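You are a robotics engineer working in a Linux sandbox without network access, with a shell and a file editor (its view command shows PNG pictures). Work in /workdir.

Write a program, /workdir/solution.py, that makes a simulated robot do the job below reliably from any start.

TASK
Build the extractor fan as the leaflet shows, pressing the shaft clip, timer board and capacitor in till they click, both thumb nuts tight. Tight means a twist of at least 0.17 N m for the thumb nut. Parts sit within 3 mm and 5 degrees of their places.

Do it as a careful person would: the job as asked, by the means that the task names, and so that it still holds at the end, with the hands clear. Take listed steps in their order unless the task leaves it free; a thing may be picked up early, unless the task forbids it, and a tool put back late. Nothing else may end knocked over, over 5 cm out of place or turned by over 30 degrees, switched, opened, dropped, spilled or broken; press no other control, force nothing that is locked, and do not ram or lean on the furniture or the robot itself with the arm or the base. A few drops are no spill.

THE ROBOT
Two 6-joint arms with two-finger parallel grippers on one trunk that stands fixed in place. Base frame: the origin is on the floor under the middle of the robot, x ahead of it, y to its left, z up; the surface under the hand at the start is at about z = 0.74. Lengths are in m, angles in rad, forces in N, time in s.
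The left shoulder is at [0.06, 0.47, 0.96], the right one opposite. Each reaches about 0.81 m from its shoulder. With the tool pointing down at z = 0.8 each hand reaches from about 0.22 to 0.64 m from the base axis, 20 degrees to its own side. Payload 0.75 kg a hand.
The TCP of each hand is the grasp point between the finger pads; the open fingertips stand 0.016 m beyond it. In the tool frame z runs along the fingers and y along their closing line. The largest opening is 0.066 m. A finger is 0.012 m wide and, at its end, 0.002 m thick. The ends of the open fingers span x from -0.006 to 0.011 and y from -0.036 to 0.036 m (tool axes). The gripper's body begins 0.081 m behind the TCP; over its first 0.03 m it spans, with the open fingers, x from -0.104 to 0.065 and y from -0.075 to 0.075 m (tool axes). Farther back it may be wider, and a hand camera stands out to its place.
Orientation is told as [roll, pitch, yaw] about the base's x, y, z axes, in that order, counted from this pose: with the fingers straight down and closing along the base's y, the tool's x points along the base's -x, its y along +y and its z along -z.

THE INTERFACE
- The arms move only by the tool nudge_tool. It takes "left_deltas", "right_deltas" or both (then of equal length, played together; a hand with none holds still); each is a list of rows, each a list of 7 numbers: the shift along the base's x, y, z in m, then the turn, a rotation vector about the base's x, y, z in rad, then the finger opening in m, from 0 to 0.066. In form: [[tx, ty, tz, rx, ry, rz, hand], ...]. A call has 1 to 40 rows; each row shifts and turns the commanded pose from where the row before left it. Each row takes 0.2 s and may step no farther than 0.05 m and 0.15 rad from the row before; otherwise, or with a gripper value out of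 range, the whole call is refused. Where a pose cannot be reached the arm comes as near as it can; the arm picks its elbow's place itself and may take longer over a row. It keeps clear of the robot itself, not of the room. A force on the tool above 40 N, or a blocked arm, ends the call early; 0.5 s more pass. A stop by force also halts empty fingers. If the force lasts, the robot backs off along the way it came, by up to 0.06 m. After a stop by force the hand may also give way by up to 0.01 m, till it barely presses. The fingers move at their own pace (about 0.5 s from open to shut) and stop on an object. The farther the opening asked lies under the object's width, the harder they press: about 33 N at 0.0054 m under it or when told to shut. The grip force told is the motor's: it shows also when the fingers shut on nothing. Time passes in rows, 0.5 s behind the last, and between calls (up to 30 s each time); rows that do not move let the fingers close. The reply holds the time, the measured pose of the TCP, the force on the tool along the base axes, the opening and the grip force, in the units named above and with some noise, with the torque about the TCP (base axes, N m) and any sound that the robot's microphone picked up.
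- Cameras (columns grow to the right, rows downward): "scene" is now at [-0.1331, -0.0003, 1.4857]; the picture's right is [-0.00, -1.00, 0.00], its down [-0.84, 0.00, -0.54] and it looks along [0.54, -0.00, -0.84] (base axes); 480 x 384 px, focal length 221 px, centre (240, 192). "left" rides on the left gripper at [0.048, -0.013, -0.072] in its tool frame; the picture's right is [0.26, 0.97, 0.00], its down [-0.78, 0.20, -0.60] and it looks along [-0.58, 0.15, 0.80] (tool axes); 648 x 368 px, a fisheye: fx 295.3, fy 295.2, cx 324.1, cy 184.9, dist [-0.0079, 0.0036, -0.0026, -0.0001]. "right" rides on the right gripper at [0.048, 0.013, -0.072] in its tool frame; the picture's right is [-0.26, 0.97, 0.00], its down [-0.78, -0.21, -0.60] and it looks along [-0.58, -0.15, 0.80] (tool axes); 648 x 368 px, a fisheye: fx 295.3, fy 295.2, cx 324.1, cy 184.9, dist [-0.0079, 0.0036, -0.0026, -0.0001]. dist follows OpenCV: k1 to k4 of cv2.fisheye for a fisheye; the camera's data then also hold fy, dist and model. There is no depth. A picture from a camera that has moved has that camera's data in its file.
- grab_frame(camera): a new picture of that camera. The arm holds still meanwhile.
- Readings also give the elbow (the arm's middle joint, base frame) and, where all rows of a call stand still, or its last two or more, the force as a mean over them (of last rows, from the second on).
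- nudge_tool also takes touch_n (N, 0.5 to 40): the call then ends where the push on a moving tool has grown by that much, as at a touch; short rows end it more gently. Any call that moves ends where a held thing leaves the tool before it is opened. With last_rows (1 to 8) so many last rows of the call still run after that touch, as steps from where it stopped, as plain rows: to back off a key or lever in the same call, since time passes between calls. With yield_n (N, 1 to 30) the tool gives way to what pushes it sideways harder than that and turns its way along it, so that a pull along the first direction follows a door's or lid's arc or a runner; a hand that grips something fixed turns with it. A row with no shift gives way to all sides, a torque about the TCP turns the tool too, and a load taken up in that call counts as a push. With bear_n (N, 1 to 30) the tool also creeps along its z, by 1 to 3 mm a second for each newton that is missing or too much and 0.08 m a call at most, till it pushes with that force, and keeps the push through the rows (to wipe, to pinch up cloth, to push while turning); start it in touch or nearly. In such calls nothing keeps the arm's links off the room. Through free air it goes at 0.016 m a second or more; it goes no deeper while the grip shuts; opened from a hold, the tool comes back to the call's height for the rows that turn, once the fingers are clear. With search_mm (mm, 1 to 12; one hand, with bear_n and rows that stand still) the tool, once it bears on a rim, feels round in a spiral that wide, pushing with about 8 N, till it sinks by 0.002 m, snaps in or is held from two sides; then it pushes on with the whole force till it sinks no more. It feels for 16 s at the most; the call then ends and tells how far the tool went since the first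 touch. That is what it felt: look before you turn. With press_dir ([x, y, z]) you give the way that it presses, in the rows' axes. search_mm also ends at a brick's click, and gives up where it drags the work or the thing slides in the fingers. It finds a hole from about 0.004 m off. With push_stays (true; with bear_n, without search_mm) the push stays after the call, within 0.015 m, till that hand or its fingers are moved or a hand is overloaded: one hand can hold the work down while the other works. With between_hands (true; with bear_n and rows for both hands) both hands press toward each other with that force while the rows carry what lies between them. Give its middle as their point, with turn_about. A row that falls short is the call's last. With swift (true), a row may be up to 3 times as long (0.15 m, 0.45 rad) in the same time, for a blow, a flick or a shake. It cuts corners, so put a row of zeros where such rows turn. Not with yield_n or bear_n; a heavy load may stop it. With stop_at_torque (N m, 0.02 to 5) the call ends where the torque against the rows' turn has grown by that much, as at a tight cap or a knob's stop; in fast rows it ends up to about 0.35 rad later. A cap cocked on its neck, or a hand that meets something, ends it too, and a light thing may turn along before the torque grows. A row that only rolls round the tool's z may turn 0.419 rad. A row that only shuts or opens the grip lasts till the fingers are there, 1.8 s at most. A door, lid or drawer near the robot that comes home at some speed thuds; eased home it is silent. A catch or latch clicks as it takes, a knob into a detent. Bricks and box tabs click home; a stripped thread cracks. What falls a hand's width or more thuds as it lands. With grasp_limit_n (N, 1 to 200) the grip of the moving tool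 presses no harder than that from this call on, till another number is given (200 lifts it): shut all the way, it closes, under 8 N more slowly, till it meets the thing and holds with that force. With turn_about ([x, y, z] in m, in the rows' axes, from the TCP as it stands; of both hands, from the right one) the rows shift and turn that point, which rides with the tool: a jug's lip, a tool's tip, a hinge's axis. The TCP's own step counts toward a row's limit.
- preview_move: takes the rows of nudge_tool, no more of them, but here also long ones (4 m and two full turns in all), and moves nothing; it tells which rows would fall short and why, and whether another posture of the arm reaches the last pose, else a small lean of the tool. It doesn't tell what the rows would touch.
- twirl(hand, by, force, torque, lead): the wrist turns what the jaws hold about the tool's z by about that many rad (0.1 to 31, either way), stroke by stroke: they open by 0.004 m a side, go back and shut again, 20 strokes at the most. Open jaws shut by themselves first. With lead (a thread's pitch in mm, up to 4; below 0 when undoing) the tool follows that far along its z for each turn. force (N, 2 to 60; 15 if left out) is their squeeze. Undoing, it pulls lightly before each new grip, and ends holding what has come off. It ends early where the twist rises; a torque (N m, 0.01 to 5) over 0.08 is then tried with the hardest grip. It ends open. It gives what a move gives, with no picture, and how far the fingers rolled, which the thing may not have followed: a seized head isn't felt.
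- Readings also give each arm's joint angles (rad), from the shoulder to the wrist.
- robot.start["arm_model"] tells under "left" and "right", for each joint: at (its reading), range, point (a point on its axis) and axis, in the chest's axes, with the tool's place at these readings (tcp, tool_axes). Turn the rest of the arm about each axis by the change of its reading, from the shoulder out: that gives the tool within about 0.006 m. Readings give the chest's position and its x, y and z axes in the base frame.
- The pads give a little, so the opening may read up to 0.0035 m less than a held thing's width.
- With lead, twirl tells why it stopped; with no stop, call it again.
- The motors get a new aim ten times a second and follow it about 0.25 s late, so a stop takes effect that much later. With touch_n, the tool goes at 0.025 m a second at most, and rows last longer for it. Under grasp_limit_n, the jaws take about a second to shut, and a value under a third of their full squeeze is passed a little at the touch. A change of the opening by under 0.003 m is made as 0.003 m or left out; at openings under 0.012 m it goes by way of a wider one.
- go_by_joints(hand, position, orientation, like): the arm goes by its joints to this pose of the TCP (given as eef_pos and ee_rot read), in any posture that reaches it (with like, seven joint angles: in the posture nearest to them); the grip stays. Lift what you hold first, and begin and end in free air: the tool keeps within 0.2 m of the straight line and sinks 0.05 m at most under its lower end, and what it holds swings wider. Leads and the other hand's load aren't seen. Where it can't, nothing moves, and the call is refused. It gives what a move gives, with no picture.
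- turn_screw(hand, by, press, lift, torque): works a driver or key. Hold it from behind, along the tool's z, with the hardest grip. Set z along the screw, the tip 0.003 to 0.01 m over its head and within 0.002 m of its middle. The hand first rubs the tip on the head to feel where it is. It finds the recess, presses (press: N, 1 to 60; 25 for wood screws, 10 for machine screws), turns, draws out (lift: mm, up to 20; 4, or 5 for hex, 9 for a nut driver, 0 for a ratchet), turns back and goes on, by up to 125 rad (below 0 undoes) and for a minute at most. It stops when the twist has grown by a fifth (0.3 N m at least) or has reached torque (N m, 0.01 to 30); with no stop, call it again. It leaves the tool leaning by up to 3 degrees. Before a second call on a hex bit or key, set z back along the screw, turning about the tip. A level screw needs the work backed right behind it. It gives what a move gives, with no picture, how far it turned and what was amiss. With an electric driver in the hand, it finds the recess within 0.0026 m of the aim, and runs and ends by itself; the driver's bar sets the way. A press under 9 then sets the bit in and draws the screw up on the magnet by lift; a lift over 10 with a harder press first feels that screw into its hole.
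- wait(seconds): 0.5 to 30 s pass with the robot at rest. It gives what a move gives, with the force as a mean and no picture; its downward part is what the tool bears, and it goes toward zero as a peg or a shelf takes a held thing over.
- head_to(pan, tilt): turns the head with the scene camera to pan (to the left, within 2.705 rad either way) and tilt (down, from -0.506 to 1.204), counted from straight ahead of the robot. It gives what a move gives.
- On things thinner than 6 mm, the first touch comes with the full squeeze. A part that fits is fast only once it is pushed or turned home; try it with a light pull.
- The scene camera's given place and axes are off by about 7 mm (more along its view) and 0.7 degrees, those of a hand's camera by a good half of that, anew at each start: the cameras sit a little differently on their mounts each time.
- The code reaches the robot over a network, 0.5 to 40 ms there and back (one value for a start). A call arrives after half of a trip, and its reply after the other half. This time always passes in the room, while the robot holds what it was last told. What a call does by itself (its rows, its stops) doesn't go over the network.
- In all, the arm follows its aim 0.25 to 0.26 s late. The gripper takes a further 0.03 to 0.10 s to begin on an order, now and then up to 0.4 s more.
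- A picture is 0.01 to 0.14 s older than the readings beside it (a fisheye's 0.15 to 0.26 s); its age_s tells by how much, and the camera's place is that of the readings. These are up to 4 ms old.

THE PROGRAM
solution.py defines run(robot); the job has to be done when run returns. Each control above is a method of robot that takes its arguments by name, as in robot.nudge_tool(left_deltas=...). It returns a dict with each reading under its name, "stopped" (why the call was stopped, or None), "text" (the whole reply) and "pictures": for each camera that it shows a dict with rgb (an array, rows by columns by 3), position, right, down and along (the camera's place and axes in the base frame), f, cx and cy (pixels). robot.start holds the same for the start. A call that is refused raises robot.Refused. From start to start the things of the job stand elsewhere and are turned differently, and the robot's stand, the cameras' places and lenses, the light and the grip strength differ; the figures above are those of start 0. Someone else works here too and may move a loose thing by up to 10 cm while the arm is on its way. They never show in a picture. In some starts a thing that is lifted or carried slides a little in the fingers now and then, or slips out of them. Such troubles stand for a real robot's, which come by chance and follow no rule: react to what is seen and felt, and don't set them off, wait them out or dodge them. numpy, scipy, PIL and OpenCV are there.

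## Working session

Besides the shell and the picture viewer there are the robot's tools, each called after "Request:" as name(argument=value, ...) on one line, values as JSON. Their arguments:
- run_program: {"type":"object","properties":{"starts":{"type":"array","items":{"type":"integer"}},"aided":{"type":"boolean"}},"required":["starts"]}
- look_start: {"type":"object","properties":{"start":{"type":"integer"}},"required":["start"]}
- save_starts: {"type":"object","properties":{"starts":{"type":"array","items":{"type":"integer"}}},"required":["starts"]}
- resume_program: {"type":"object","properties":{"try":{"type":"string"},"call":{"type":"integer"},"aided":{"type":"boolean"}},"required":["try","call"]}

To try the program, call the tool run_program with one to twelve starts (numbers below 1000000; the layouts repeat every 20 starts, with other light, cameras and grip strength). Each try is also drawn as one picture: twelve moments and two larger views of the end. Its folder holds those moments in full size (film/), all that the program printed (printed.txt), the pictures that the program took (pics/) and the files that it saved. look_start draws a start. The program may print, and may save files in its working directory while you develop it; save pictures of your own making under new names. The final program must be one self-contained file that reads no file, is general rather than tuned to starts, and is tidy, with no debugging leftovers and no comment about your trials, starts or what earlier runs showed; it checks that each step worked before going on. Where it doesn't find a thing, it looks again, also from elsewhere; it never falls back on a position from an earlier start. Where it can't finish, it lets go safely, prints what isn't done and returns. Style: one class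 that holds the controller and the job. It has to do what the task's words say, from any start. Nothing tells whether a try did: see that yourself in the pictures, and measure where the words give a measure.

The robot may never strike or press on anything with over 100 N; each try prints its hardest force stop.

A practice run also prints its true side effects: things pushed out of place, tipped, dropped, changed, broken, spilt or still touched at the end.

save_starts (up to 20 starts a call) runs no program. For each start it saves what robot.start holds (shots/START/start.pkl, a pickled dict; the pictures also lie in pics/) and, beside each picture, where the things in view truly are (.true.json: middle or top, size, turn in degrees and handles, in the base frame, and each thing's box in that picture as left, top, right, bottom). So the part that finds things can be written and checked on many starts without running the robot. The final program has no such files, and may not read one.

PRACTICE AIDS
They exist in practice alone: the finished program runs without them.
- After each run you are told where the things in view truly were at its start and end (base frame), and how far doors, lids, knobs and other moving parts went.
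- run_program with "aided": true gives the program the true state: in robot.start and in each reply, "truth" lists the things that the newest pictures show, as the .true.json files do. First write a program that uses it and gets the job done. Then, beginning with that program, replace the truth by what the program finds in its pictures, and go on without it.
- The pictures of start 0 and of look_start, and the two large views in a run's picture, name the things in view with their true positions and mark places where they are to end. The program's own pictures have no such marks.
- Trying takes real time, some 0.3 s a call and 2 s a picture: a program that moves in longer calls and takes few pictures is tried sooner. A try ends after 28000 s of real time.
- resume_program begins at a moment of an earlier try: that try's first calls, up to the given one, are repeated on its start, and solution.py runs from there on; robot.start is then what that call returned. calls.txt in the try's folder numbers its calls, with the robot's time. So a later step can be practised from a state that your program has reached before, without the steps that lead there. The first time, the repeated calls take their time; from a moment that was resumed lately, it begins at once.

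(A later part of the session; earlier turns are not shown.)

```bash
cd /workdir && cat src/c_fit.py src/cc_parts.py
```

```text
# ---------------------------------------------------------------- fitting a model to a picture

def in_sight(view, points, blockers):
    """Which points lie in the picture with neither the fingers nor a blocker before them."""
    eye = view["camera"][:3, 3]
    free = in_frame(view["lens"], project(view["lens"], apply(inv(view["camera"]), points)))
    for where, solids, margin in [(view["tool"], view["fingers"], 0.8), *[(w, s, 0.3) for w, s in blockers]]:
        free &= ~hidden(apply(inv(where), points), apply(inv(where), eye), solids, margin)
    return free


def visible_edges(view, shape, place, blockers):
    """The edges of a shape at a place that the camera can see, in the base frame."""
    eye = apply(inv(place), view["camera"][:3, 3])
    edges = outline(shape, eye)
    edges = edges[~hidden(edges[:, :3], eye, shape["solids"])]
    points, turn = apply(place, edges[:, :3]), place[:3, :3].T
    return np.c_[points, edges[:, 3:6] @ turn, edges[:, 6:9] @ turn, edges[:, 9]][in_sight(view, points, blockers)]


def edge_pixels(view, edges):
    """Where edges lie in the picture: pixel, tangent, normal and half width."""
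    local = inv(view["camera"])
    centre, ahead, aside = (project(view["lens"], apply(local, edges[:, :3] + shift))
                            for shift in (0, edges[:, 3:6] * 0.5, edges[:, 6:9]))
    tangent = (ahead - centre) / (norm(ahead - centre, axis=1)[:, None] + 1e-9)
    normal = np.c_[-tangent[:, 1], tangent[:, 0]]
    half = ((aside - centre) * normal).sum(1)
    normal *= np.where(half < 0, -1, 1)[:, None]
    return centre, tangent, normal, np.where(edges[:, 9] <= SLOT, np.abs(half).clip(1), 0)


def find_edges(view, edges, reach):
    """The strongest fitting edge near each model edge: its pixel, normal, offset and weight."""
    centre, tangent, normal, half = edge_pixels(view, edges)
    offsets = np.arange(-reach, reach + 0.01, 0.5)

    def slope(shift):
        spots = centre[:, None] + (offsets + shift[:, None])[..., None] * normal[:, None]
        return sum(sample(view["features"], spots + (along * tangent + 0.7 * normal)[:, None])
                   - sample(view["features"], spots + (along * tangent - 0.7 * normal)[:, None])
                   for along in (-1.3, 0, 1.3)) / 3

    kind = edges[:, 9:].astype(int)
    change = slope(-half) - (slope(half) * (kind <= SLOT)[..., None] if (kind <= SLOT).any() else 0)
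    strength = np.where(kind == STEP, norm(change, axis=2), (change * CONTRAST[kind]).sum(2))
    peaks = (strength[:, 1:-1] >= strength[:, :-2]) & (strength[:, 1:-1] >= strength[:, 2:])
    merit = peaks * np.sqrt(strength[:, 1:-1].clip(0)) * np.exp(-0.7 * (offsets[1:-1] / reach) ** 2)
    best, each = merit.argmax(1) + 1, np.arange(len(edges))
    before, top, after = (strength[each, best + k] for k in (-1, 0, 1))
    offset = offsets[best] + 0.25 * np.clip((before - after) / (before - 2 * top + after - 1e-9), -2, 2)
    weight = np.clip((top - 3) / 12, 0, 1) * (merit.max(1) > 0)
    return centre + normal * offset[:, None], normal, offset, weight


def shifted(place, axes, change):
    return axes @ pose(change[:3], change[3:]) @ inv(axes) @ place


def refine(view, shape, prior, sigma, axes, blockers, change, reaches):
    """Gauss-Newton steps on a change of the prior place, given in axes and held back by sigma."""
    local = inv(view["camera"])
    information, found, count = np.zeros((6, 6)), 0.0, 0
    for reach in reaches:
        place = shifted(prior, axes, change)
        edges = visible_edges(view, shape, place, blockers)
        count = len(edges)
        if count < 8:
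            break
        target, normal, _, weight = find_edges(view, edges, reach)
        own = apply(inv(place), edges[:, :3])

        def across(trial):
            return (project(view["lens"], apply(local @ shifted(prior, axes, trial), own)) * normal).sum(1)

        goal, start, first = (target * normal).sum(1), across(change), change
        steps = np.array([1e-2] * 3 + [1e-4] * 3)
        jacobian = np.stack([(across(change + d) - start) / s for d, s in zip(np.diag(steps), steps)], 1)
        for scale in (0.5, 0.3, 0.2, 0.2):
            miss = goal - start - jacobian @ (change - first)
            trust = weight / (1 + (miss / (scale * reach)) ** 2) ** 2 * (4 / reach ** 2)
            information = jacobian.T @ (jacobian * trust[:, None])
            change = change + np.linalg.solve(information + np.diag(sigma ** -2.0),
                                              jacobian.T @ (trust * miss) - change / sigma ** 2)
        found = (weight * np.exp(-(miss / 0.8) ** 2)).sum()
    return {"place": shifted(prior, axes, change), "change": change, "information": information,
            "found": found, "match": found / max(count, 20)}


def guesses(view, shape, prior, sigma, axes, blockers, tries):
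    """Promising changes of the prior place, from a random search on a blurred picture."""
    edges = visible_edges(view, shape, prior, blockers)
    if len(edges) < 8:
        return []
    edges = edges[::1 + len(edges) // 160]
    _, _, normal, half = edge_pixels(view, edges)
    own, local = apply(inv(axes), edges[:, :3]), inv(view["camera"]) @ axes
    kind, random = edges[:, 9].astype(int), np.random.default_rng(0)

    def scores(changes, blur):
        image = cv2.GaussianBlur(view["features"], (0, 0), blur)
        moved = own @ Rotation.from_rotvec(changes[:, 3:]).as_matrix().transpose(0, 2, 1) + changes[:, None, :3]
        pixels = project(view["lens"], apply(local, moved))
        step = normal * (half + 1.6 * blur)[:, None]
        low, middle, high = (sample(image, pixels + k * step) for k in (-1, 0, 1))
        ridge, slope = (((change * CONTRAST[kind]).sum(2)) for change in (2 * middle - low - high, high - low))
        strength = np.where(kind <= SLOT, ridge - np.abs(slope) / 2, np.where(kind == STEP, norm(high - low, axis=2), slope) / 2)
        return (np.tanh(strength.clip(0) / 20) * in_frame(view["lens"], pixels)).mean(1) \
            - 0.004 * ((changes / sigma) ** 2).sum(1)

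    changes = random.normal(size=(tries, 6)) * sigma
    changes = changes[np.argsort(-scores(changes, 2.5))[:12]]
    for spread, blur in ((0.3, 2.5), (0.2, 2.0), (0.12, 1.6), (0.07, 1.2)):
        near = changes[:, None] + random.normal(size=(12, tries // 30, 6)) * sigma * spread
        near[:, 0] = changes
        merit = scores(near.reshape(-1, 6), blur).reshape(12, -1)
        changes = near[np.arange(12), merit.argmax(1)]
    return list(changes[np.argsort(-merit.max(1))[:4]])


def fit(view, shape, prior, sigma, axes=None, blockers=(), tries=0):
    """The place near the prior where the shape matches the picture best.

    sigma tells how far it may be shifted (mm) and turned (degrees) along and about the given axes."""
    sigma = np.r_[sigma[:3], np.radians(sigma[3:])]
    axes = prior if axes is None else axes
    starts = [np.zeros(6)] + (guesses(view, shape, prior, sigma, axes, blockers, tries) if tries else [])
    fits = [refine(view, shape, prior, sigma, axes, blockers, start, (6, 4, 2.5, 2)) for start in starts]
    return max(fits, key=lambda f: f["found"] - 0.3 * ((f["change"] / sigma) ** 2).sum())


# ---------------------------------------------------------------- searching pictures by colour

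WOOD = (0, 0, -0.15)


def silhouette(view, points):
    """The pixels that the hull of these points covers."""
    mask = np.zeros(view["rgb"].shape[:2], np.uint8)
    pixels = project(view["lens"], apply(inv(view["camera"]), points))
    return cv2.fillConvexPoly(mask, cv2.convexHull(np.round(pixels).astype(np.int32)), 1) > 0


def tints(view):
    """Warmth, greenness and brightness of each pixel against the table's, and which pixels show the room."""
    red, green, blue = cv2.split(np.log(cv2.GaussianBlur(view["rgb"].astype(np.float32), (0, 0), 0.8) + 8))
    colours = np.dstack([red - blue, green - (red + blue) / 2, (red + green + blue) / 3])
    shown = in_frame(view["lens"], np.dstack(np.mgrid[:368, :648][::-1]), 6)
    for half in np.split(finger_skin(view["width"]), 2):
        for z in range(16, -70, -8):
            shown &= ~silhouette(view, apply(view["tool"], half[np.abs(half[:, 2] - z + 4) < 9] * (1.15, 1, 1)))
    pixels = project(view["lens"], apply(inv(view["camera"]), corners(range(200, 720, 10), range(-400, 650, 10), (TABLE,))))
    table = sample(colours, pixels[sample(shown.astype(np.float32), pixels) > 0.9])
    return colours - np.median(table[table[:, 0] >= np.median(table[:, 0])], 0), shown


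def likeness(colours, colour):
    return np.exp(-(((colours - np.float32(colour)) / np.float32([0.33, 0.13, 0.8])) ** 2).sum(-1))


def likely_spots(views, masks, colour, filled, free, height, count=30):
    """The spots on the table where the pictures most look like a patch of this colour and size."""
    step = 6 if filled > 60 else 3 if filled > 12 else 2
    grid = np.mgrid[100:900:step, -620:860:step, 1:2].transpose(1, 2, 3, 0)[:, :, 0] * (1, 1, TABLE + height)
    radius = norm(np.mgrid[-free - 12:free + 13:step, -free - 12:free + 13:step], axis=0)
    kernels = [(radius <= filled).astype(np.float32), ((radius >= free) & (radius <= free + 12)).astype(np.float32)]
    sums = np.zeros(grid.shape[:2] + (3,), np.float32)
    for view, mask in zip(views, masks):
        x, y, z = view["camera"][:3, 3]
        near = np.hypot(grid[:, :1, 0] - x, grid[:1, :, 1] - y) < 1.4 * (z - TABLE)
        layers = np.dstack([likeness(view["tints"], colour) * mask, likeness(view["tints"], WOOD) * mask, mask])
        sums[near] += sample(layers, project(view["lens"], apply(inv(view["camera"]), grid[near])))
    inside, around = (cv2.filter2D(sums, -1, k / k.sum()) for k in kernels)
    inside, around = (share[..., :2] / (share[..., 2:] + 0.2) for share in (inside, around))
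    merit = (inside - around)[..., 0] * np.minimum(1.5 * around[..., 1], 1) ** 2 * (grid[..., 0] > 190) * (grid[..., 0] < 790)
    spots = []
    while len(spots) < count and merit.max() > 0.06:
        spot = grid.reshape(-1, 3)[merit.argmax()]
        spots.append((spot, merit.max()))
        merit[norm(grid - spot, axis=2) < max(filled, 20)] = 0
    return spots



# ---------------------------------------------------------------- how the parts are held and where they go
# Per part: the width between the fingers, the height of the fingertips on it, the squeeze (N), and in how many
# turns about its axis it is the same.
HANDLING = {"housing": (4, 40, 200, 1), "mount": (4, 10, 15, 24), "flap": (3, 51, 200, 1), "motor": (6, 25, 200, 24),
            "impeller": (16, 5, 200, 24), "clip": (15, 2.5, 200, 24), "capacitor": (25, 36, 200, 24),
            "board": (1.6, 43, 200, 1), "ring": (52, 4.5, 20, 24), "filter": (58, 4, 20, 24),
            "cover": (34.5, 28.5, 200, 2), "nut": (24, 3, 200, 24)}
# Per part, in the leaflet's order: where it sits in the housing, how far above that it first meets its seat,
# and how hard it is pressed in (N).
SEATS = {"mount": ((*AXIS, 4), 8, 8), "flap": ((-48.9, 64.1, 4), 47, 8), "motor": ((*AXIS, 4), 18, 18),
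         "impeller": ((*AXIS, 26), 24, 12), "clip": ((*AXIS, 41), 9, 20), "board": ((60, -34, 6), 13, 20),
         "capacitor": ((*SOCKET, 4), 17, 20), "ring": ((*AXIS, 50.3), 6, 5), "filter": ((*AXIS, 53), 12, 5),
         "cover": ((0, 0, 46), 15, 6), "nut 1": ((*STUDS[0], 77.3), 7, 3), "nut 2": ((*STUDS[1], 77.3), 7, 3)}
CLICKING = ("clip", "board", "capacitor")
NUTS = ("nut 1", "nut 2")
# Per part, in the order in which they are looked for: its colour against the table's (warmth, greenness,
# brightness), a radius that it fills, one that it leaves free, and the height at which that holds.
LOOKS = {"housing": ((-0.53, -0.04, 0.4), 70, 125, 30), "cover": ((-0.53, -0.04, 0.6), 72, 122, 22),
         "board": ((-0.5, 0.23, 0), 10, 32, 50), "flap": ((0.35, 0.16, 0.15), 10, 32, 45),
         "ring": ((-0.6, -0.05, 0.3), 50, 57, 3), "impeller": ((-1.2, -0.03, 0.1), 34, 44, 12),
         "filter": ((-0.55, -0.04, 0.5), 25, 33, 12), "capacitor": ((-0.55, -0.05, 0.65), 15, 33, 15),
         "mount": ((-0.4, -0.05, -0.55), 23, 29, 10), "clip": ((0.4, -0.42, 0), 6, 12, 7),
         "nut": ((-0.55, -0.04, 0.6), 10, 17, 10), "motor": ((-0.42, -0.05, 0.3), 17, 24, 16)}
PARTS = (*list(LOOKS)[:-2], *NUTS, "motor")
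# For parts whose outline is the same both ways round: the half turn, points on the marked face, its normal, and
# weights and a bias that make a number of its colour: positive for the marked face, negative for the plain one.
MARKS = {"capacitor": (pose((0, 0, 54), (np.pi, 0, 0)), circle(5, 54, count=8), UP, (0, 0, -2), -1.2),
         "board": (pose(turn=(0, 0, np.pi)), corners((1,), (-16, -12, -8, 8, 12, 16), (21, 25, 29)), (1, 0, 0),
                   (0, -5, 0), 1.5)}
RELAY_COST = 1.5
TIGHT, STROKE = 0.27, 2.2
PECKS = np.vstack([np.zeros(3), circle(1.0, count=5), circle(2.0, count=8)])
LEANS = (0, 0.2, 0.4, 0.6, 0.75, 0.9)
SURVEY = ((290, 100, -0.3), (440, 170, -0.2), (540, 280, 0.15), (440, 380, -0.3), (440, 560, -0.3), (290, 500, -0.3))
SIDES = ((0, 0.1), (0, 0.5), (0.7, 0.45), (0.9, 0), (1.9, 0), (-0.7, 0.45), (-0.9, 0), (-1.9, 0))
LYING = pose((0, 0, 12.5), (0, np.pi / 2, 0)) @ pose((0, 0, -27))
PLATFORM = [box((0, 183), (-620, 620), (0, 98))]
LEAFLET = [box((x, x + 20), (-700, 500), (0, 2 * (x - 750))) for x in range(770, 900, 20)]


def kind_of(name):
    return name.split()[0]


@cache
def footprint(name):
    """Points on a part's outside, close enough together to check it against the map."""
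    points = np.vstack([corner for _, corner in SHAPES[kind_of(name)]["solids"]])
    low, high = points.min(0), points.max(0)
    grid = corners(*[np.linspace(a, b, int((b - a) / 10) + 2) for a, b in zip(low[:2], high[:2])], (low[2], high[2]))
    if name != "holder" and HANDLING[kind_of(name)][3] > 2:
        grid = np.vstack([grid[norm(grid[:, :2], axis=1) < high[0]], circle(high[0], low[2], count=24),
                          circle(high[0], high[2], count=24)])
    return grid


@cache
def grasps(name):
    """The ways to hold a part: the tool's pose in the part's frame, the width between the fingers and a cost."""
    kind = kind_of(name)
    width, tips = HANDLING[kind][:2]

    def pinch(x, y, heading, lean, cost=0.0):
        lift = 7 * np.cos(lean) + 5.5 * abs(np.sin(lean))
        return tool_at((x, y, tips + lift), heading, lean) @ pose((0 if kind == "nut" else -2, 0, -9)), width, cost

    if kind == "housing":
        return [pinch(AXIS[0] + 54 * np.cos(a), 54 * np.sin(a), a + side, lean, 1.5 * a * a) for a in np.linspace(-0.9, 0.9, 7)
                for side in (-np.pi / 2, np.pi / 2) for lean in LEANS[:5]]
    if kind in ("flap", "board"):
        along = 0 if kind == "flap" else np.pi / 2
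        return [pinch(0, 0, along + flip, lean) for flip in (0, np.pi) for lean in (-0.4, -0.2, *LEANS[:5])]
    if kind == "capacitor":
        tip, slopes = pose((-2, 0, -10)), np.radians((-142, -135, -125, -110, -90, -70, -55, -45, -38))
        return [pinch(0, 0, 0, 0),
                *[(tool_at((0, 0, z), 0, side * slope) @ tip, width, abs(z - 30) / 40)
                  for z in (30, 14, 44) for slope in slopes for side in (-1, 1)],
                *[(pose((0, 0, 27), (0, 0, turn)) @ pose(turn=(side * np.pi / 2, 0, 0)) @ tip, 54, 0.5)
                  for turn in (0, np.pi / 24) for side in (-1, 1)],
                *[(pose((0, 0, z), (skew, 0, 0)) @ tool_at((0, 0, 0), 0, slope) @ tip, 54, 3 + 3 * abs(skew))
                  for z in (14, 40) for skew in (-0.8, -0.4, 0.4, 0.8) for slope in (*slopes[[0, -1]], *-slopes[[0, -1]])]]
    if kind == "mount":
        return [pinch(0, 21, 0, lean) for lean in LEANS]
    if kind == "cover":
        return [pinch(0, 0, heading, lean) for heading in np.arange(12) * np.pi / 12 for lean in (*LEANS, 1.0)]
    return [pinch(0, 0, 0, lean) for lean in LEANS]


def tampers(name, away=0.0):
    """The ways to press on a fitted part with the shut fingertips, as grasps of the housing.

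    The mount is pressed on its wall, at the angle away from its middle."""
    x, y, z = SEATS[name][0]
    radius, headings = {"mount": (21, (away, away + np.pi)), "board": (0, (0, np.pi))}.get(name, (0, np.arange(12) * np.pi / 6))
    top = x + radius * np.cos(away), y + radius * np.sin(away), z + footprint(name)[:, 2].max()
    return [(tool_at(top, heading, lean) @ pose((-2, 0, -TIP)), 0.0, 0.0) for heading in headings for lean in (0, 0.2)]


@cache
def braces(name):
    """Tool poses in the housing's frame that bear on the other nut, out of the way of a hand that turns this one."""
    x, y, z = SEATS[name][0]
    tools = [tool_at((-x, -y, z + 14), heading, lean) @ pose((-2, 0, -TIP))
             for heading in np.arange(24) * np.pi / 12 for lean in (0.2, 0.4, 0.6, 0.8)]
    return np.array([tool for tool in tools if norm(apply(tool, HAND_SKIN)[:, :2] - (x, y), axis=1).min() > 132])


def equivalents(name, place):
    count = HANDLING[kind_of(name)][3]
    return np.array([place @ pose(turn=(0, 0, 2 * np.pi * i / count)) for i in range(count)])


def rests(name, x, y):
    """The ways in which a part can lie at a spot on the table."""
    turns = np.arange(12) * np.pi / 6
    if name == "capacitor":
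        return [flat(x, y)] + [flat(x, y, yaw) @ LYING for yaw in turns]
    if name in ("cover", "housing"):
        return [flat(x, y, yaw) for yaw in turns[:6 if name == "cover" else 12]]
    return [] if name in ("flap", "board") else [flat(x, y)]


def free_places(name, heights):
    """Places on the table, within reach, where a part could be put down."""
    heights, step = widened(heights, 22), 60 if name in ("cover", "housing", "capacitor") else 30
    places = [place for x in range(240, 560, step) for y in range(-420, 421, step) for place in rests(name, x, y)]
    return [place for place in places if headroom(heights, apply(place, footprint(name))) > -1]


def stances(name, x, y):
    """The ways in which a part may be found at a spot."""
    if name in ("flap", "board"):
        return [flat(x, y, yaw, TABLE + 10) for yaw in np.arange(6) * np.pi / 6]
    return rests(name, x, y)[:7] if name == "capacitor" else rests(name, x, y)
```

```bash
cd /workdir && cat src/d_robot.py
```

```text
class FanBuilder:
    """Drives both arms, keeps track of the parts and builds the fan."""

    class Failed(Exception):
        """A step did not work."""

    class Lost(Failed):
        """The named thing is not where it should be."""

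    def __init__(self, robot):
        self.robot = robot
        self.reading = dict(robot.start)
        self.chain = {hand: self.read_chain(hand) for hand in HANDS}
        self.zero = {hand: np.zeros(6) for hand in HANDS}
        self.mount = {hand: self.read_mount(hand) for hand in HANDS}
        self.mount_error = {hand: np.zeros(6) for hand in HANDS}
        self.aim = {hand: pose(self.read_pose(hand)[:3, 3]) @ TOOL_DOWN for hand in HANDS}
        self.opening = {hand: OPEN for hand in HANDS}
        self.lag = {hand: np.array([[0, -6, 2, 0, -20, 0], [5.5, 13, 7, 2.5, 2.5, 5]]).T / 1000 for hand in HANDS}
        self.lag_doubt = {hand: np.tile(np.diag([0.01, 0.003]) ** 2, (6, 1, 1)) for hand in HANDS}
        self.sightings = []
        self.housing_moves = 0
        self.sounds = ""
        self.where = {}
        self.fitted = []
        self.turned = dict.fromkeys(NUTS, 0.0)
        self.held = {hand: None for hand in HANDS}
#INIT

    # ------------------------------------------------------------ kinematics

    def read_chain(self, hand):
        arm = self.reading["arm_model"][hand]
        chest = np.eye(4)
        chest[:3, :3] = np.transpose(self.reading["chest axes"])
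        chest[:3, 3] = np.multiply(self.reading["chest position"], 1000)
        tool = pose(np.multiply(arm["tcp"], 1000), Rotation.from_matrix(np.transpose(arm["tool_axes"])).as_rotvec())
        axes = np.array(arm["axis"])[JOINTS] @ chest[:3, :3].T
        return {"at": np.array(arm["at"])[JOINTS], "range": np.array(arm["range"])[JOINTS], "tool": chest @ tool,
                "points": apply(chest, np.array(arm["point"])[JOINTS] * 1000), "axes": axes / norm(axes, axis=1)[:, None]}

    def read_pose(self, hand):
        turn = Rotation.from_euler("xyz", self.reading[hand + "_ee_rot"]).as_rotvec()
        return pose(np.multiply(self.reading[hand + "_eef_pos"], 1000), turn) @ TOOL_DOWN

    def read_mount(self, hand):
        picture = self.reading["pictures"][hand]
        turn = Rotation.from_matrix(np.transpose([picture[key] for key in ("right", "down", "along")])).as_rotvec()
        return inv(self.read_pose(hand)) @ pose(np.multiply(picture["position"], 1000), turn)

    def forward(self, hand, joints):
        """The tool pose at these joint angles, and its Jacobian."""
        chain = self.chain[hand]
        moved, points, axes = np.eye(4), np.empty((6, 3)), np.empty((6, 3))
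        for i, angle in enumerate(joints - chain["at"]):
            points[i], axes[i] = apply(moved, chain["points"][i]), moved[:3, :3] @ chain["axes"][i]
            step = pose(turn=axes[i] * angle)
            step[:3, 3] = points[i] - step[:3, :3] @ points[i]
            moved = step @ moved
        tool = moved @ chain["tool"]
        return tool, np.vstack([np.cross(axes, tool[:3, 3] - points).T, axes.T])

    def solve(self, hand, target, joints):
        """Joint angles near the given ones for a tool pose, and by how much they miss it."""
        weights = np.array([1, 1, 1, 200, 200, 200])
        low, high = self.chain[hand]["range"].T
        for _ in range(30):
            tool, jacobian = self.forward(hand, joints)
            miss = np.r_[target[:3, 3] - tool[:3, 3], cv2.Rodrigues(target[:3, :3] @ tool[:3, :3].T)[0][:, 0]] * weights
            if norm(miss) < 0.02:
                break
            jacobian = jacobian * weights[:, None]
            step = np.linalg.solve(jacobian.T @ jacobian + 20 * np.eye(6), jacobian.T @ miss)
            joints = np.clip(joints + step * min(1, 0.4 / np.abs(step).max()), low + 0.01, high - 0.01)
        return joints, norm(miss)

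    def joints(self, hand):
        """The joint angles as the motors tell them."""
        return self.solve(hand, self.read_pose(hand), np.array(self.reading[hand + "_joint angles"])[JOINTS])[0]

    def tool(self, hand):
        """Where the tool truly is."""
        return self.forward(hand, self.joints(hand) + self.zero[hand])[0]

    def width(self, hand):
        return self.reading[hand + "_width"] * 1000

    # ------------------------------------------------------------ motion

    def call(self, control, **arguments):
        try:
            reply = getattr(self.robot, control)(**arguments)
        except self.robot.Refused as refusal:
            raise self.Failed(f"{control} was refused: {refusal}") from refusal
        self.reading.update(reply)
        self.sounds += " ".join(text for text in reply["text"].split("\n") if text.startswith("heard"))
        return reply

    def resync(self, hand):
        """Takes up the commanded pose again after the robot has changed it by itself."""
        self.aim[hand] = self.forward(hand, self.joints(hand) + self.lag[hand][:, 0])[0]
        self.lag_doubt[hand][:, 0, 0] += 0.02 ** 2

    def send(self, hand, aims, **options):
        """Commands these poses one after the other; tells whether all of them were played."""
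        rows, last = [], self.aim[hand]
        for aim in aims:
            shift, turn = (aim[:3, 3] - last[:3, 3]) / 1000, turn_of(aim @ inv(last))
            pieces = int(max(norm(shift) / 0.049, norm(turn) / 0.148)) + 1
            rows += [[*map(float, np.r_[shift, turn] / pieces), self.opening[hand] / 1000]] * pieces
            last = aim
        self.aim[hand] = last
        rows += [[0.0] * 6 + [self.opening[hand] / 1000]] * 2
        for first in range(0, len(rows), 40):
            reply = self.call("nudge_tool", **{hand + "_deltas": rows[first:first + 40]}, **options)
            if reply["stopped"] or "out of reach" in reply["text"]:
                for each in HANDS:
                    self.resync(each)
                if self.held[hand] and "left the tool" in str(reply["stopped"]):
                    self.lose(hand)
                return False
        return True

    def drive(self, hand, course, loads=None, learn=True):
        """Follows true joint angles, leading each joint by its sag and friction and by the load it is to exert."""
        start = last = self.joints(hand) + self.zero[hand]
        side, aims = np.zeros(6), []
        for i, joints in enumerate(course):
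            side = np.clip(side + (joints - last) / 0.0012, -1, 1)
            asked = joints - self.zero[hand] + self.lag[hand][:, 0] + self.lag[hand][:, 1] * side
            if loads is not None:
                asked = asked + self.forward(hand, joints)[1].T @ loads[i] / STIFFNESS
            aims.append(self.forward(hand, asked)[0])
            last = joints
        done = self.send(hand, aims)
        if done and learn:
            self.learn_lag(hand, asked, side, self.joints(hand) + self.zero[hand] - start)
        return done

    def learn_lag(self, hand, asked, side, travel):
        """A Kalman step on each joint's sag and friction."""
        behind = asked - self.joints(hand)
        for i in range(6):
            doubt = self.lag_doubt[hand][i]
            doubt += np.diag([0.0007 ** 2 + (0.012 * norm(travel[:3])) ** 2, 0.0003 ** 2])
            way = side[i] if abs(side[i]) == 1 else np.sign(travel[i]) * (abs(travel[i]) > 0.004)
            if way:
                row = np.array([1, way])
                gain = doubt @ row / (row @ doubt @ row + 0.002 ** 2)
                self.lag[hand][i] += gain * (behind[i] - row @ self.lag[hand][i])
                self.lag[hand][i, 1] = np.clip(self.lag[hand][i, 1], 0.001, 0.04)
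                doubt -= np.outer(gain, row @ doubt)

    def course(self, hand, targets):
        joints, course = self.joints(hand) + self.zero[hand], []
        for target in targets:
            joints = self.solve(hand, target, joints)[0]
            course.append(joints)
        return course

    def move(self, hand, target, pace=25.0, learn=True):
        """A straight move at so many mm a row."""
        return self.drive(hand, self.course(hand, straight(self.tool(hand), target, pace)), learn=learn)

    def settle(self, hand, target, slack=0.5, tries=6, point=(0, 0, TIP)):
        """Corrects till the given point of the tool is within slack of where the target pose puts it."""
        for _ in range(tries):
            tool = self.tool(hand)
            miss = apply(target, point) - apply(tool, point)
            if norm(miss * (1, 1, 0.6)) < slack and norm(turn_of(target @ inv(tool))) < 0.012 + 0.01 * slack:
                return True
            self.move(hand, target)
        return False

    def travel(self, hand, target, gap=25.0):
        """Goes up, across by the joints and down to the target, clear of everything known."""
        heights, skin = widened(self.heights(), 14), np.vstack([finger_skin(self.opening[hand])[::3], HAND_SKIN])
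        if self.held[hand]:
            name, hold = self.held[hand]
            skin = np.vstack([skin, apply(hold, footprint(name))])
        for _ in range(3):
            start = self.tool(hand)
            begin, end = postures(hand, np.array([within_reach(hand, start), within_reach(hand, target)]))[0]
            count = int(max(norm(target[:3, 3] - start[:3, 3]) / 30, np.abs(end - begin).max() / 0.11)) + 2
            across = [self.forward(hand, joints)[0] for joints in np.linspace(begin, end, count)]
            level = max(tool[2, 3] + gap - headroom(heights, apply(tool, skin)) for tool in across)
            across = [within_reach(hand, raised(tool, max(level, z) - tool[2, 3]))
                      for tool, z in zip(across, np.linspace(start[2, 3], target[2, 3], count))]
            if self.drive(hand, self.course(hand, straight(start, across[0], 15) + across[1:]
                                            + straight(across[-1], target, 15))):
                return
        raise self.Failed("the arm did not get through")

    def press(self, hand, target, force, rows=3, before=0.0):
        """Aims at the target and bears down on what is in the way, from one force to another."""
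        joints = self.course(hand, [target])[0]
        loads = [np.array([0, 0, -f, 0, 0, 0]) for f in np.linspace(before, force, rows + 1)[1:]]
        return self.drive(hand, [joints] * rows, loads, learn=False)

    def grip(self, hand, opening, force=None):
        self.opening[hand] = float(np.clip(opening, 0, OPEN))
        self.send(hand, [self.aim[hand]], **({} if force is None else {"grasp_limit_n": force}))
        return self.width(hand)

    # ------------------------------------------------------------ seeing and calibrating

    def look(self, hand):
        picture = self.call("grab_frame", camera=hand)["pictures"][hand]
        view = {"hand": hand, "rgb": picture["rgb"], "features": features(picture["rgb"]), "joints": self.joints(hand),
                "lens": (picture["f"], picture["fy"], picture["cx"], picture["cy"], *picture["dist"]),
                "fingers": fingers(self.width(hand)), "width": self.width(hand)}
        view["tints"], view["shown"] = tints(self.locate_view(view))
        return view

    def camera(self, hand, joints, zero, error):
        tool = self.forward(hand, joints + zero)[0]
        return tool, tool @ pose(error[:3]) @ self.mount[hand] @ pose(turn=error[3:])

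    def locate_view(self, view):
        hand = view["hand"]
        view["tool"], view["camera"] = self.camera(hand, view["joints"], self.zero[hand], self.mount_error[hand])
        return view

    def sight_housing(self, view, sigma, tries):
        """Measures the camera against the housing and keeps that for the calibration."""
        axes = pose(self.where["housing"][:3, 3] + (0, 0, 50))
        found = fit(view, SHAPES["housing"], self.where["housing"], sigma, axes, tries=tries)
        if found["match"] < 0.5 or found["found"] < 70:
            return False
        spread = inv(found["information"] * 2 + np.diag([0.01] * 3 + [100] * 3)) + np.diag([0.15] * 3 + [0.001] * 3) ** 2
        self.sightings.append({"hand": view["hand"], "joints": view["joints"], "stand": self.housing_moves,
                               "seen": inv(view["camera"]) @ found["place"], "root": np.linalg.cholesky(inv(spread)).T})
        self.calibrate()
        return True

    def calibrate(self):
        """Finds the joints' zeros, the cameras' seats and the housing's places that fit all sightings."""
        stands = sorted({s["stand"] for s in self.sightings})
        spread = np.tile([0.02, 0.006, 0.006, 0.035, 0.03, 0.04, 2.5, 2.5, 2.5, 0.006, 0.006, 0.006], 2)
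        guess = [np.r_[self.zero[hand], self.mount_error[hand]] for hand in HANDS]
        for stand in stands:
            s = next(s for s in self.sightings if s["stand"] == stand)
            hand = s["hand"]
            place = self.camera(hand, s["joints"], self.zero[hand], self.mount_error[hand])[1] @ s["seen"]
            guess.append([place[0, 3], place[1, 3], yaw_of(place)])

        def misses(x):
            out = [x[:24] / spread]
            for s in self.sightings:
                own = x[12 * HANDS.index(s["hand"]):][:12]
                seen = self.camera(s["hand"], s["joints"], own[:6], own[6:])[1] @ s["seen"]
                true = flat(*x[24 + 3 * stands.index(s["stand"]):][:3])
                shift = apply(seen, (0, 0, 50)) - apply(true, (0, 0, 50))
                out.append(s["root"] @ np.r_[shift, cv2.Rodrigues(seen[:3, :3] @ true[:3, :3].T)[0][:, 0]])
            return np.concatenate(out)

        scale = np.r_[spread, [5, 5, 0.05] * len(stands)]
        x = least_squares(misses, np.concatenate(guess), x_scale=scale, loss="soft_l1", f_scale=2, max_nfev=15).x
        for i, hand in enumerate(HANDS):
            self.zero[hand], self.mount_error[hand] = x[12 * i:12 * i + 6], x[12 * i + 6:12 * i + 12]
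        self.put("housing", flat(*x[-3:]))
        return norm(misses(x)[24:].reshape(-1, 6), axis=1)

    def weed_sightings(self):
        """Drops the sightings that don't agree with the others."""
        while self.sightings:
            errors = self.calibrate()
            worst = self.sightings[errors.argmax()]
            if errors.max() < 7 or sum(s["hand"] == worst["hand"] and s["stand"] == worst["stand"] for s in self.sightings) < 4:
                self.note("calibrated", errors, *[np.r_[self.zero[h] * 1000, self.mount_error[h][:3]] for h in HANDS])
                return
            del self.sightings[errors.argmax()]
```

```bash
cd /workdir && cat src/dd_survey.py src/de_plan.py
```

```text
    # ------------------------------------------------------------ finding things

    def vantage(self, hand, point, turn, lean, distance):
        """The reachable tool pose that shows a point most nearly from the wished side, slope and distance."""
        choices = corners(turn * np.linspace(1, 0, 5), lean + np.arange(0, 1.05, 0.15), distance * 1.2 ** np.arange(6))
        choices = choices[np.argsort(norm((choices - (turn, lean, distance)) / (0.5, 0.25, 80), axis=1))]
        tools = np.array([tool_at(point, bearing(hand, point) + side, slope) @ pose((0.33 * far - 48, 0, 72 - 0.94 * far))
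                          for side, slope, far in choices])
        heights, skin = widened(self.heights(), 20), np.vstack([finger_skin(OPEN)[::3], HAND_SKIN])
        for tool in tools[strain(hand, tools) < 2]:
            points = apply(tool, skin)
            if headroom(heights, points) > 25 and points[:, 2].min() > TABLE + 110:
                return tool
        return None

    def look_from(self, hand, tool):
        self.park(OTHER[hand])
        if not self.held[hand]:
            self.opening[hand] = OPEN
        self.travel(hand, tool)
        return self.look(hand)

    def survey(self, hand, turn=0.0):
        """Pictures of one side of the table."""
        side = 1 if hand == "left" else -1
        return [self.look_from(hand, within_reach(hand, tool_at((x, side * y, 1040), turn, lean))) for x, y, lean in SURVEY]

    def study_housing(self, hand, sides):
        """Calibrates an arm by looking at the housing from several sides."""
        been = []
        for turn, lean in sides:
            tool = self.vantage(hand, self.where["housing"][:3, 3] + (0, 0, 40), turn, lean, 210)
            if tool is None or any(np.allclose(tool, other) for other in been):
                continue
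            been.append(tool)
            rough = sum(s["hand"] == hand and s["stand"] == self.housing_moves for s in self.sightings) < 3
            seen = self.sight_housing(self.look_from(hand, tool), (12, 12, 6, 3, 3, 4) if rough else (3, 3, 3, 1, 1, 1), 3000 if rough else 600)
            self.note("study", hand, turn, lean, seen)

    def detect(self, views, name, slack=1.0):
        """Searches the pictures for a part, leaving out what is known; gives its place or None."""
        kind, masks = kind_of(name), []
        for view in views:
            masks.append(view["shown"].copy())
            for other, place in self.where.items():
                if other not in (name, "holder") and {name, other} != {"flap", "board"}:
                    masks[-1] &= ~silhouette(view, apply(place, footprint(other)))
        best, best_merit = None, 0.0
        for spot, contrast in likely_spots(views, masks, *LOOKS[kind]):
            if contrast < best_merit / 2:
                break
            patch = spot + np.vstack([circle(LOOKS[kind][1]), circle(LOOKS[kind][1] / 2)])
            worth = [sample(mask.astype(np.float32), project(v["lens"], apply(inv(v["camera"]), patch))).mean()
                     - norm(spot - v["camera"][:3, 3]) / 1200 for v, mask in zip(views, masks)]
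            chosen = [views[i] for i in np.argsort(worth)[::-1][:2] if worth[i] > max(max(worth) - 0.25, 0)]
            if not chosen:
                continue
            sigma = np.array([6 + LOOKS[kind][1] / 12] * 2 + [1, 0.5, 0.5, 0]) * slack + (0, 0, 0, 0, 0, 12)
            fits = [self.match(chosen[0], name, place, sigma) for place in stances(name, *spot[:2])]
            fits = [max(fits, key=lambda f: f["found"] * f["match"])]
            fits += [self.match(view, name, fits[0]["place"], sigma * (0.6, 0.6, 1, 1, 1, 0.2)) for view in chosen[1:]]
            match = np.mean([f["match"] for f in fits])
            self.note("candidate", name, spot[:2], contrast, [round(float(f["match"]), 2) for f in fits])
            if fits[0]["match"] > 0.4 and match > 0.35 and match * contrast > best_merit:
                best, best_merit = fits[0]["place"], match * contrast
        return best

    def match(self, view, name, place, sigma, tries=600):
        axes = pose(apply(place, footprint(name).mean(0)))
        return fit(view, SHAPES[kind_of(name)], place, np.array(sigma, float), axes, self.blockers(view, name), tries)

    def face(self, views, name):
        """Turns a part's place round if its marked face shows on the other side; tells how sure that is."""
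        turn, points, normal, weights, bias = MARKS[name]
        evidence = 0.0
        for view in views:
            found = self.match(view, name, self.where[name], (5, 5, 1, 0.5, 0.5, 2))
            for sign, place in ((1, found["place"]), (-1, found["place"] @ turn)):
                sight = apply(inv(place), view["camera"][:3, 3]) - points.mean(0)
                pixels = project(view["lens"], apply(inv(view["camera"]) @ place, points))
                if found["match"] > 0.45 and sight @ normal > 0.3 * norm(sight) \
                        and in_sight(view, apply(place, points), self.blockers(view, name)).all():
                    marked = np.clip(np.median(sample(view["tints"], pixels), 0) @ weights + bias, -1, 1)
                    self.note("face", name, sign, marked, sight @ normal / norm(sight))
                    evidence += sign * marked
        if evidence < 0:
            self.where[name] = self.where[name] @ turn
        return abs(evidence)

    def orient(self, views, name):
        """Makes sure which way round a part lies, looking at it from the side if the pictures leave a doubt."""
        views, point = list(views), apply(self.where[name], MARKS[name][1].mean(0))
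        hand = min(HANDS, key=lambda h: span(h, point))
        normal = self.where[name][:3, :3] @ MARKS[name][2]
        turn = wrap(2 * (np.arctan2(normal[1], normal[0]) - bearing(hand, point))) / 2
        for side, lean in ((turn, 0.35), (turn - np.copysign(np.pi, turn), 0.35), (turn, 0.6), (0, 0)):
            if self.face(views, name) > 1.4:
                return
            tool = self.vantage(hand, point, side, lean, 170)
            if tool is not None:
                views.append(self.look_from(hand, tool))
        if self.face(views, name) < 0.3:
            raise self.Failed(f"it can't be seen which way round the {name} lies")

    def find_parts(self):
        """Looks the table over, calibrates both arms on the housing and finds every part."""
        views = []
        for turn in (0.0, 0.7, -0.7):
            views += self.survey("left", turn) + self.survey("right", turn)
            if "housing" not in self.where:
                place = self.detect(views, "housing", 3.0)
                if place is None:
                    continue
                self.put("housing", flat(*place[:2, 3], yaw_of(place)))
                for hand in HANDS:
                    self.study_housing(hand, SIDES)
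                for view in views:
                    self.sight_housing(self.locate_view(view), (3, 3, 3, 1, 1, 1), 600)
                self.weed_sightings()
            for name in PARTS:
                place = None if name in self.where else self.detect([self.locate_view(view) for view in views], name)
                if place is not None:
                    self.put(name, place)
            if all(name in self.where for name in PARTS):
                break
        else:
            raise self.Failed("not found: " + ", ".join(name for name in PARTS if name not in self.where))
        self.place_holder()
        for name in MARKS:
            self.orient(views, name)

    def place_holder(self):
        """The holder lies between the flap and the board, which stand in it."""
        flap, board = self.where["flap"][:2, 3], self.where["board"][:2, 3]
        yaw = np.arctan2(*(board - flap)[::-1]) - np.pi / 2
        self.where["holder"] = flat(*(flap + board) / 2, yaw)
        if abs(wrap(yaw_of(self.where["flap"]) - yaw)) > np.pi / 2:
            self.where["flap"] = self.where["flap"] @ pose(turn=(0, 0, np.pi))

    def find_again(self, name):
        """Looks for a thing that is not where it was: first round about, then all over the table."""
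        last, views = self.where[name], []
        point = np.r_[apply(last, footprint(name).mean(0))[:2], TABLE]
        hand = min(HANDS, key=lambda h: span(h, point))
        looks = [lambda turn=turn: [self.look_from(hand, tool) for tool in [self.vantage(hand, point, turn, 0, 300)] if tool is not None]
                 for turn in (0, 0.9, -0.9)] + [lambda h=h: self.survey(h) for h in (hand, OTHER[hand])]
        for look in looks:
            views += look()
            place = self.detect(views, name) if views else None
            if place is not None:
                self.note("found again", name, place[:3, 3] - last[:3, 3])
                self.put(name, place)
                if name in MARKS:
                    self.orient(views, name)
                return
        raise self.Failed(f"the {name} can't be found")

    # ------------------------------------------------------------ planning

    def heights(self, *without, things=None):
        things = self.where if things is None else things
        return relief([(flat(0, 0), PLATFORM + LEAFLET)] + [(place, SHAPES[kind_of(name)]["solids"])
                                                            for name, place in things.items() if name not in without])

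    def maps(self, *without, things=None):
        return margins(self.heights(*without, things=things))

    def options(self, hand, name, place, maps, grips, room=14.0, lean_cost=2.0):
        """For each grasp of a part at a place: the least cost and the tool pose that has it."""
        tools = equivalents(name, place)[None] @ np.array([grip[0] for grip in grips])[:, None]
        level = np.abs(tools[..., 2, 1]) < 0.14
        costs = np.full(level.shape, np.inf)
        if level.any():
            costs[level] = effort(hand, tools[level]) + lean_cost * lean_of(tools[level]) ** 2
        least, chosen = np.full(len(grips), np.inf), tools[:, 0].copy()
        for i in np.flatnonzero(np.isfinite(costs.min(1))):
            skin = finger_skin(min(OPEN, grips[i][1] + room))
            for k in np.argsort(costs[i]):
                if costs[i, k] >= least[i]:
                    break
                tight, roomy, wide = (headroom(heights, apply(tools[i, k], points))
                                      for heights, points in zip(maps, (skin, skin, HAND_SKIN)))
                cost = costs[i, k] + (np.inf if tight < 0.3 or wide < 4 else (roomy < 0.3) + 0.5 * (wide < 15))
                if cost < least[i]:
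                    least[i], chosen[i] = cost, tools[i, k]
        return least + [grip[2] for grip in grips], chosen

    def rate(self, name, place, maps, *terms):
        """The cost of every grasp of a part at a place, the left hand's first."""
        return np.concatenate([self.options(hand, name, place, maps, grasps(name), *terms)[0] for hand in HANDS])

    def rate_seat(self, name, seat, maps):
        return self.rate(name, seat, maps, 8.0, 12.0 if HANDLING[kind_of(name)][3] > 2 else 4.0)

    def route(self, name, goal, seated):
        """The first leg of the best way to the goal, by regrasping on the table if need be.

        It gives the hand, the grasp, the place to go to and whether that is the goal."""
        maps, places = self.maps(name), [self.where[name], goal]
        costs = [self.rate(name, places[0], maps), self.rate_seat(name, goal, maps) if seated else self.rate(name, goal, maps)]
        if not np.isfinite(costs[0].min() + costs[1].min()):
            raise self.Failed(f"no hand gets at the {name} or at its place")
        if (costs[0] + costs[1]).min() > costs[0].min() + costs[1].min() + RELAY_COST:
            places += free_places(name, self.heights(name))
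            costs += [self.rate(name, place, maps) + 0.2 for place in places[2:]]
        costs, spots = np.array(costs), np.array([place[:2, 3] for place in places])
        legs = np.array([(cost + costs).min(1) + norm(spots - spot, axis=1) / 600 for cost, spot in zip(costs, spots)])
        totals, before = dijkstra(legs + RELAY_COST, indices=0, return_predecessors=True)
        if not np.isfinite(totals[1]):
            raise self.Failed(f"there is no way to carry the {name}")
        first = 1
        while before[first] != 0:
            first = before[first]
        side, grip = divmod((costs[0] + costs[first]).argmin(), len(grasps(name)))
        self.note("route", name, HANDS[side], grip, totals[1], places[first][:3, 3], first == 1)
        return HANDS[side], grasps(name)[grip], places[first], first == 1

    def best_rest(self, name, heights, grips=None, hands=HANDS):
        """The free place to which a part is most easily brought with one of these grasps."""
        maps, places = margins(heights), free_places(name, heights)
        if grips is None:
            grips, start = grasps(name), self.where[name]
            lifts = self.rate(name, start, self.maps(name))
        else:
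            lifts, start = 0.0, self.tool(hands[0])
        costs = [(lifts + np.concatenate([self.options(hand, name, place, maps, grips)[0] for hand in hands])).min()
                 + norm(place[:2, 3] - start[:2, 3]) / 600 for place in places]
        if not np.isfinite(min(costs, default=np.inf)):
            raise self.Failed(f"there is no room to put the {name} down")
        return places[np.argmin(costs)]

    def nut_work(self, name, stands):
        """For each place of the housing, turning hand and brace of the other hand: the cost of tightening a nut."""
        studs, holds = stands @ pose(SEATS[name][0]), stands[:, None] @ braces(name)
        costs = []
        for hand, side in zip(HANDS, (1, -1)):
            turning = np.min([effort(hand, studs @ tool_at((0, 0, 15), heading)) for heading in (0, 2.1, 4.2)], 0)
            apart = side * (studs[:, None, 1, 3] - holds[..., 1, 3] + HAND_LENGTH * holds[..., 1, 2])
            costs.append(2 * turning[:, None] + effort(OTHER[hand], holds) + np.where(apart > 110, 0, np.inf))
        return np.stack(costs, 1)

    def rough_costs(self, name, goals, lean_cost):
        """The cost of carrying a part to each of many goals, by the arms' reach alone."""
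        grips = grasps(name)
        picks = self.rate(name, self.where[name], self.maps(things={})).reshape(2, -1)
        turns = equivalents(name, np.eye(4))[::max(1, HANDLING[kind_of(name)][3] // 3)]
        upright = [i for i, grip in enumerate(grips) if lean_of(grip[0]) < 0.1][:4]
        direct, best = np.full((2, len(goals)), np.inf)
        for hand, pick in zip(HANDS, picks):
            for i in {*upright, *[i for i in np.argsort(pick)[:3 if len(turns) > 2 else 10] if np.isfinite(pick[i])]}:
                cost = effort(hand, goals[:, None] @ (turns @ grips[i][0])).min(1) + lean_cost * lean_of(grips[i][0]) ** 2
                direct, best = np.minimum(direct, pick[i] + cost), np.minimum(best, cost)
        return np.minimum(direct, best + min(picks.min(), 9) + 2 * RELAY_COST) if rests(name, 0, 0) else direct

    def crowded(self, name, stands):
        """For each place of the housing: whether this thing lies in its way."""
        points = apply(self.where[name], footprint(name))[:, :2]
        points = cv2.convexHull(points.astype(np.float32))[:, 0]
        points = np.vstack([points, (points + np.roll(points, 1, 0)) / 2, points.mean(0)])
        own = (points - stands[:, None, :2, 3]) @ stands[:, :2, :2]
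        return (np.abs(own - (0, 11.5)) < (90 + 18, 86.5 + 18)).all(2).any(1)

    def judge_stand(self, stand):
        """The cost of the job with the housing at this place, and the parts that have to make way first."""
        things, total, in_way = {**self.where, "housing": stand}, 0.0, []
        for name in SEATS:
            maps = self.maps(name, things=things)
            pick, seat = self.rate(name, things.pop(name), maps), self.rate_seat(name, stand @ pose(SEATS[name][0]), maps)
            moved = stand is not self.where["housing"]
            if not np.isfinite(pick.min()) and not np.isfinite(self.rate(name, self.where[name], self.maps(name, "housing", things=things)).min()):
                pick = self.rate(name, self.where[name], self.maps(things={}))
            elif moved and (self.crowded(name, stand[None])[0] or not np.isfinite(pick.min())):
                in_way.append(name)
                pick = self.rate(name, self.where[name], self.maps(name)) + 2 * RELAY_COST
            total += min((pick + seat).min(), pick.min() + seat.min() + 2 * RELAY_COST if rests(name, 0, 0) else np.inf)
            if name in CLICKING + ("mount",):
                total += min(self.options(hand, "housing", stand, maps, tampers(name), 0.0, 12.0)[0].min() for hand in HANDS)
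            if not np.isfinite(total):
                break
        return total + sum(self.nut_work(name, stand[None]).min() for name in NUTS), in_way

    def choose_stand(self):
        """The best place for the housing, and the parts that have to make way for it."""
        here, maps = self.where["housing"], self.maps("housing")
        stands = np.array([flat(*spot) for spot in corners(range(295, 500, 20), range(-240, 361, 30), np.arange(24) * np.pi / 12)])
        costs = sum(self.crowded(name, stands) * (2 * RELAY_COST if name not in ("flap", "board", "holder") else 1e3)
                    for name in self.where if name != "housing") + norm(stands[:, :2, 3] - here[:2, 3], axis=1) / 600
        costs += 1e3 * ((stands @ np.c_[footprint("housing"), np.ones(len(footprint("housing")))].T)[:, 0].min(1) < 200)
        for name in ("flap", "board", *NUTS, "housing", "cover", "motor", "capacitor", "filter"):
            stands, costs = stands[costs < 1e3], costs[costs < 1e3]
            if name in NUTS:
                costs += self.nut_work(name, stands).min((1, 2))
            else:
                goals = stands if name == "housing" else stands @ pose(SEATS[name][0])
                costs += self.rough_costs(name, goals, 2.0 if name == "housing" else 4.0) * (4 if name == "motor" else 1)
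        choices, lifts = [(*self.judge_stand(here), here)], self.rate("housing", here, maps)
        while len(choices) < 40 and costs.min(initial=1e3) < 1e3 and (len(choices) < 12 or min(c[0] for c in choices) > 1e3):
            stand = stands[costs.argmin()]
            costs[np.abs(stands - stand)[:, :2].max(1)[:, [0, 3]].dot((1 / 0.3, 1 / 35)) < 1] = np.inf
            total, in_way = self.judge_stand(stand)
            drops = self.rate("housing", stand, self.maps("housing", *in_way))
            carry = min((lifts + drops).min(), lifts.min() + drops.min() + 4 * RELAY_COST)
            choices.append((total + carry + 2 * RELAY_COST, in_way, stand))
        total, in_way, stand = min(choices, key=lambda choice: choice[0])
        self.note("stand", stand[:2, 3], np.degrees(yaw_of(stand)), in_way, total, np.array([c[0] for c in choices]))
        if not np.isfinite(total):
            raise self.Failed("there is no place for the housing at which the hands can fit every part")
        return stand, in_way
```

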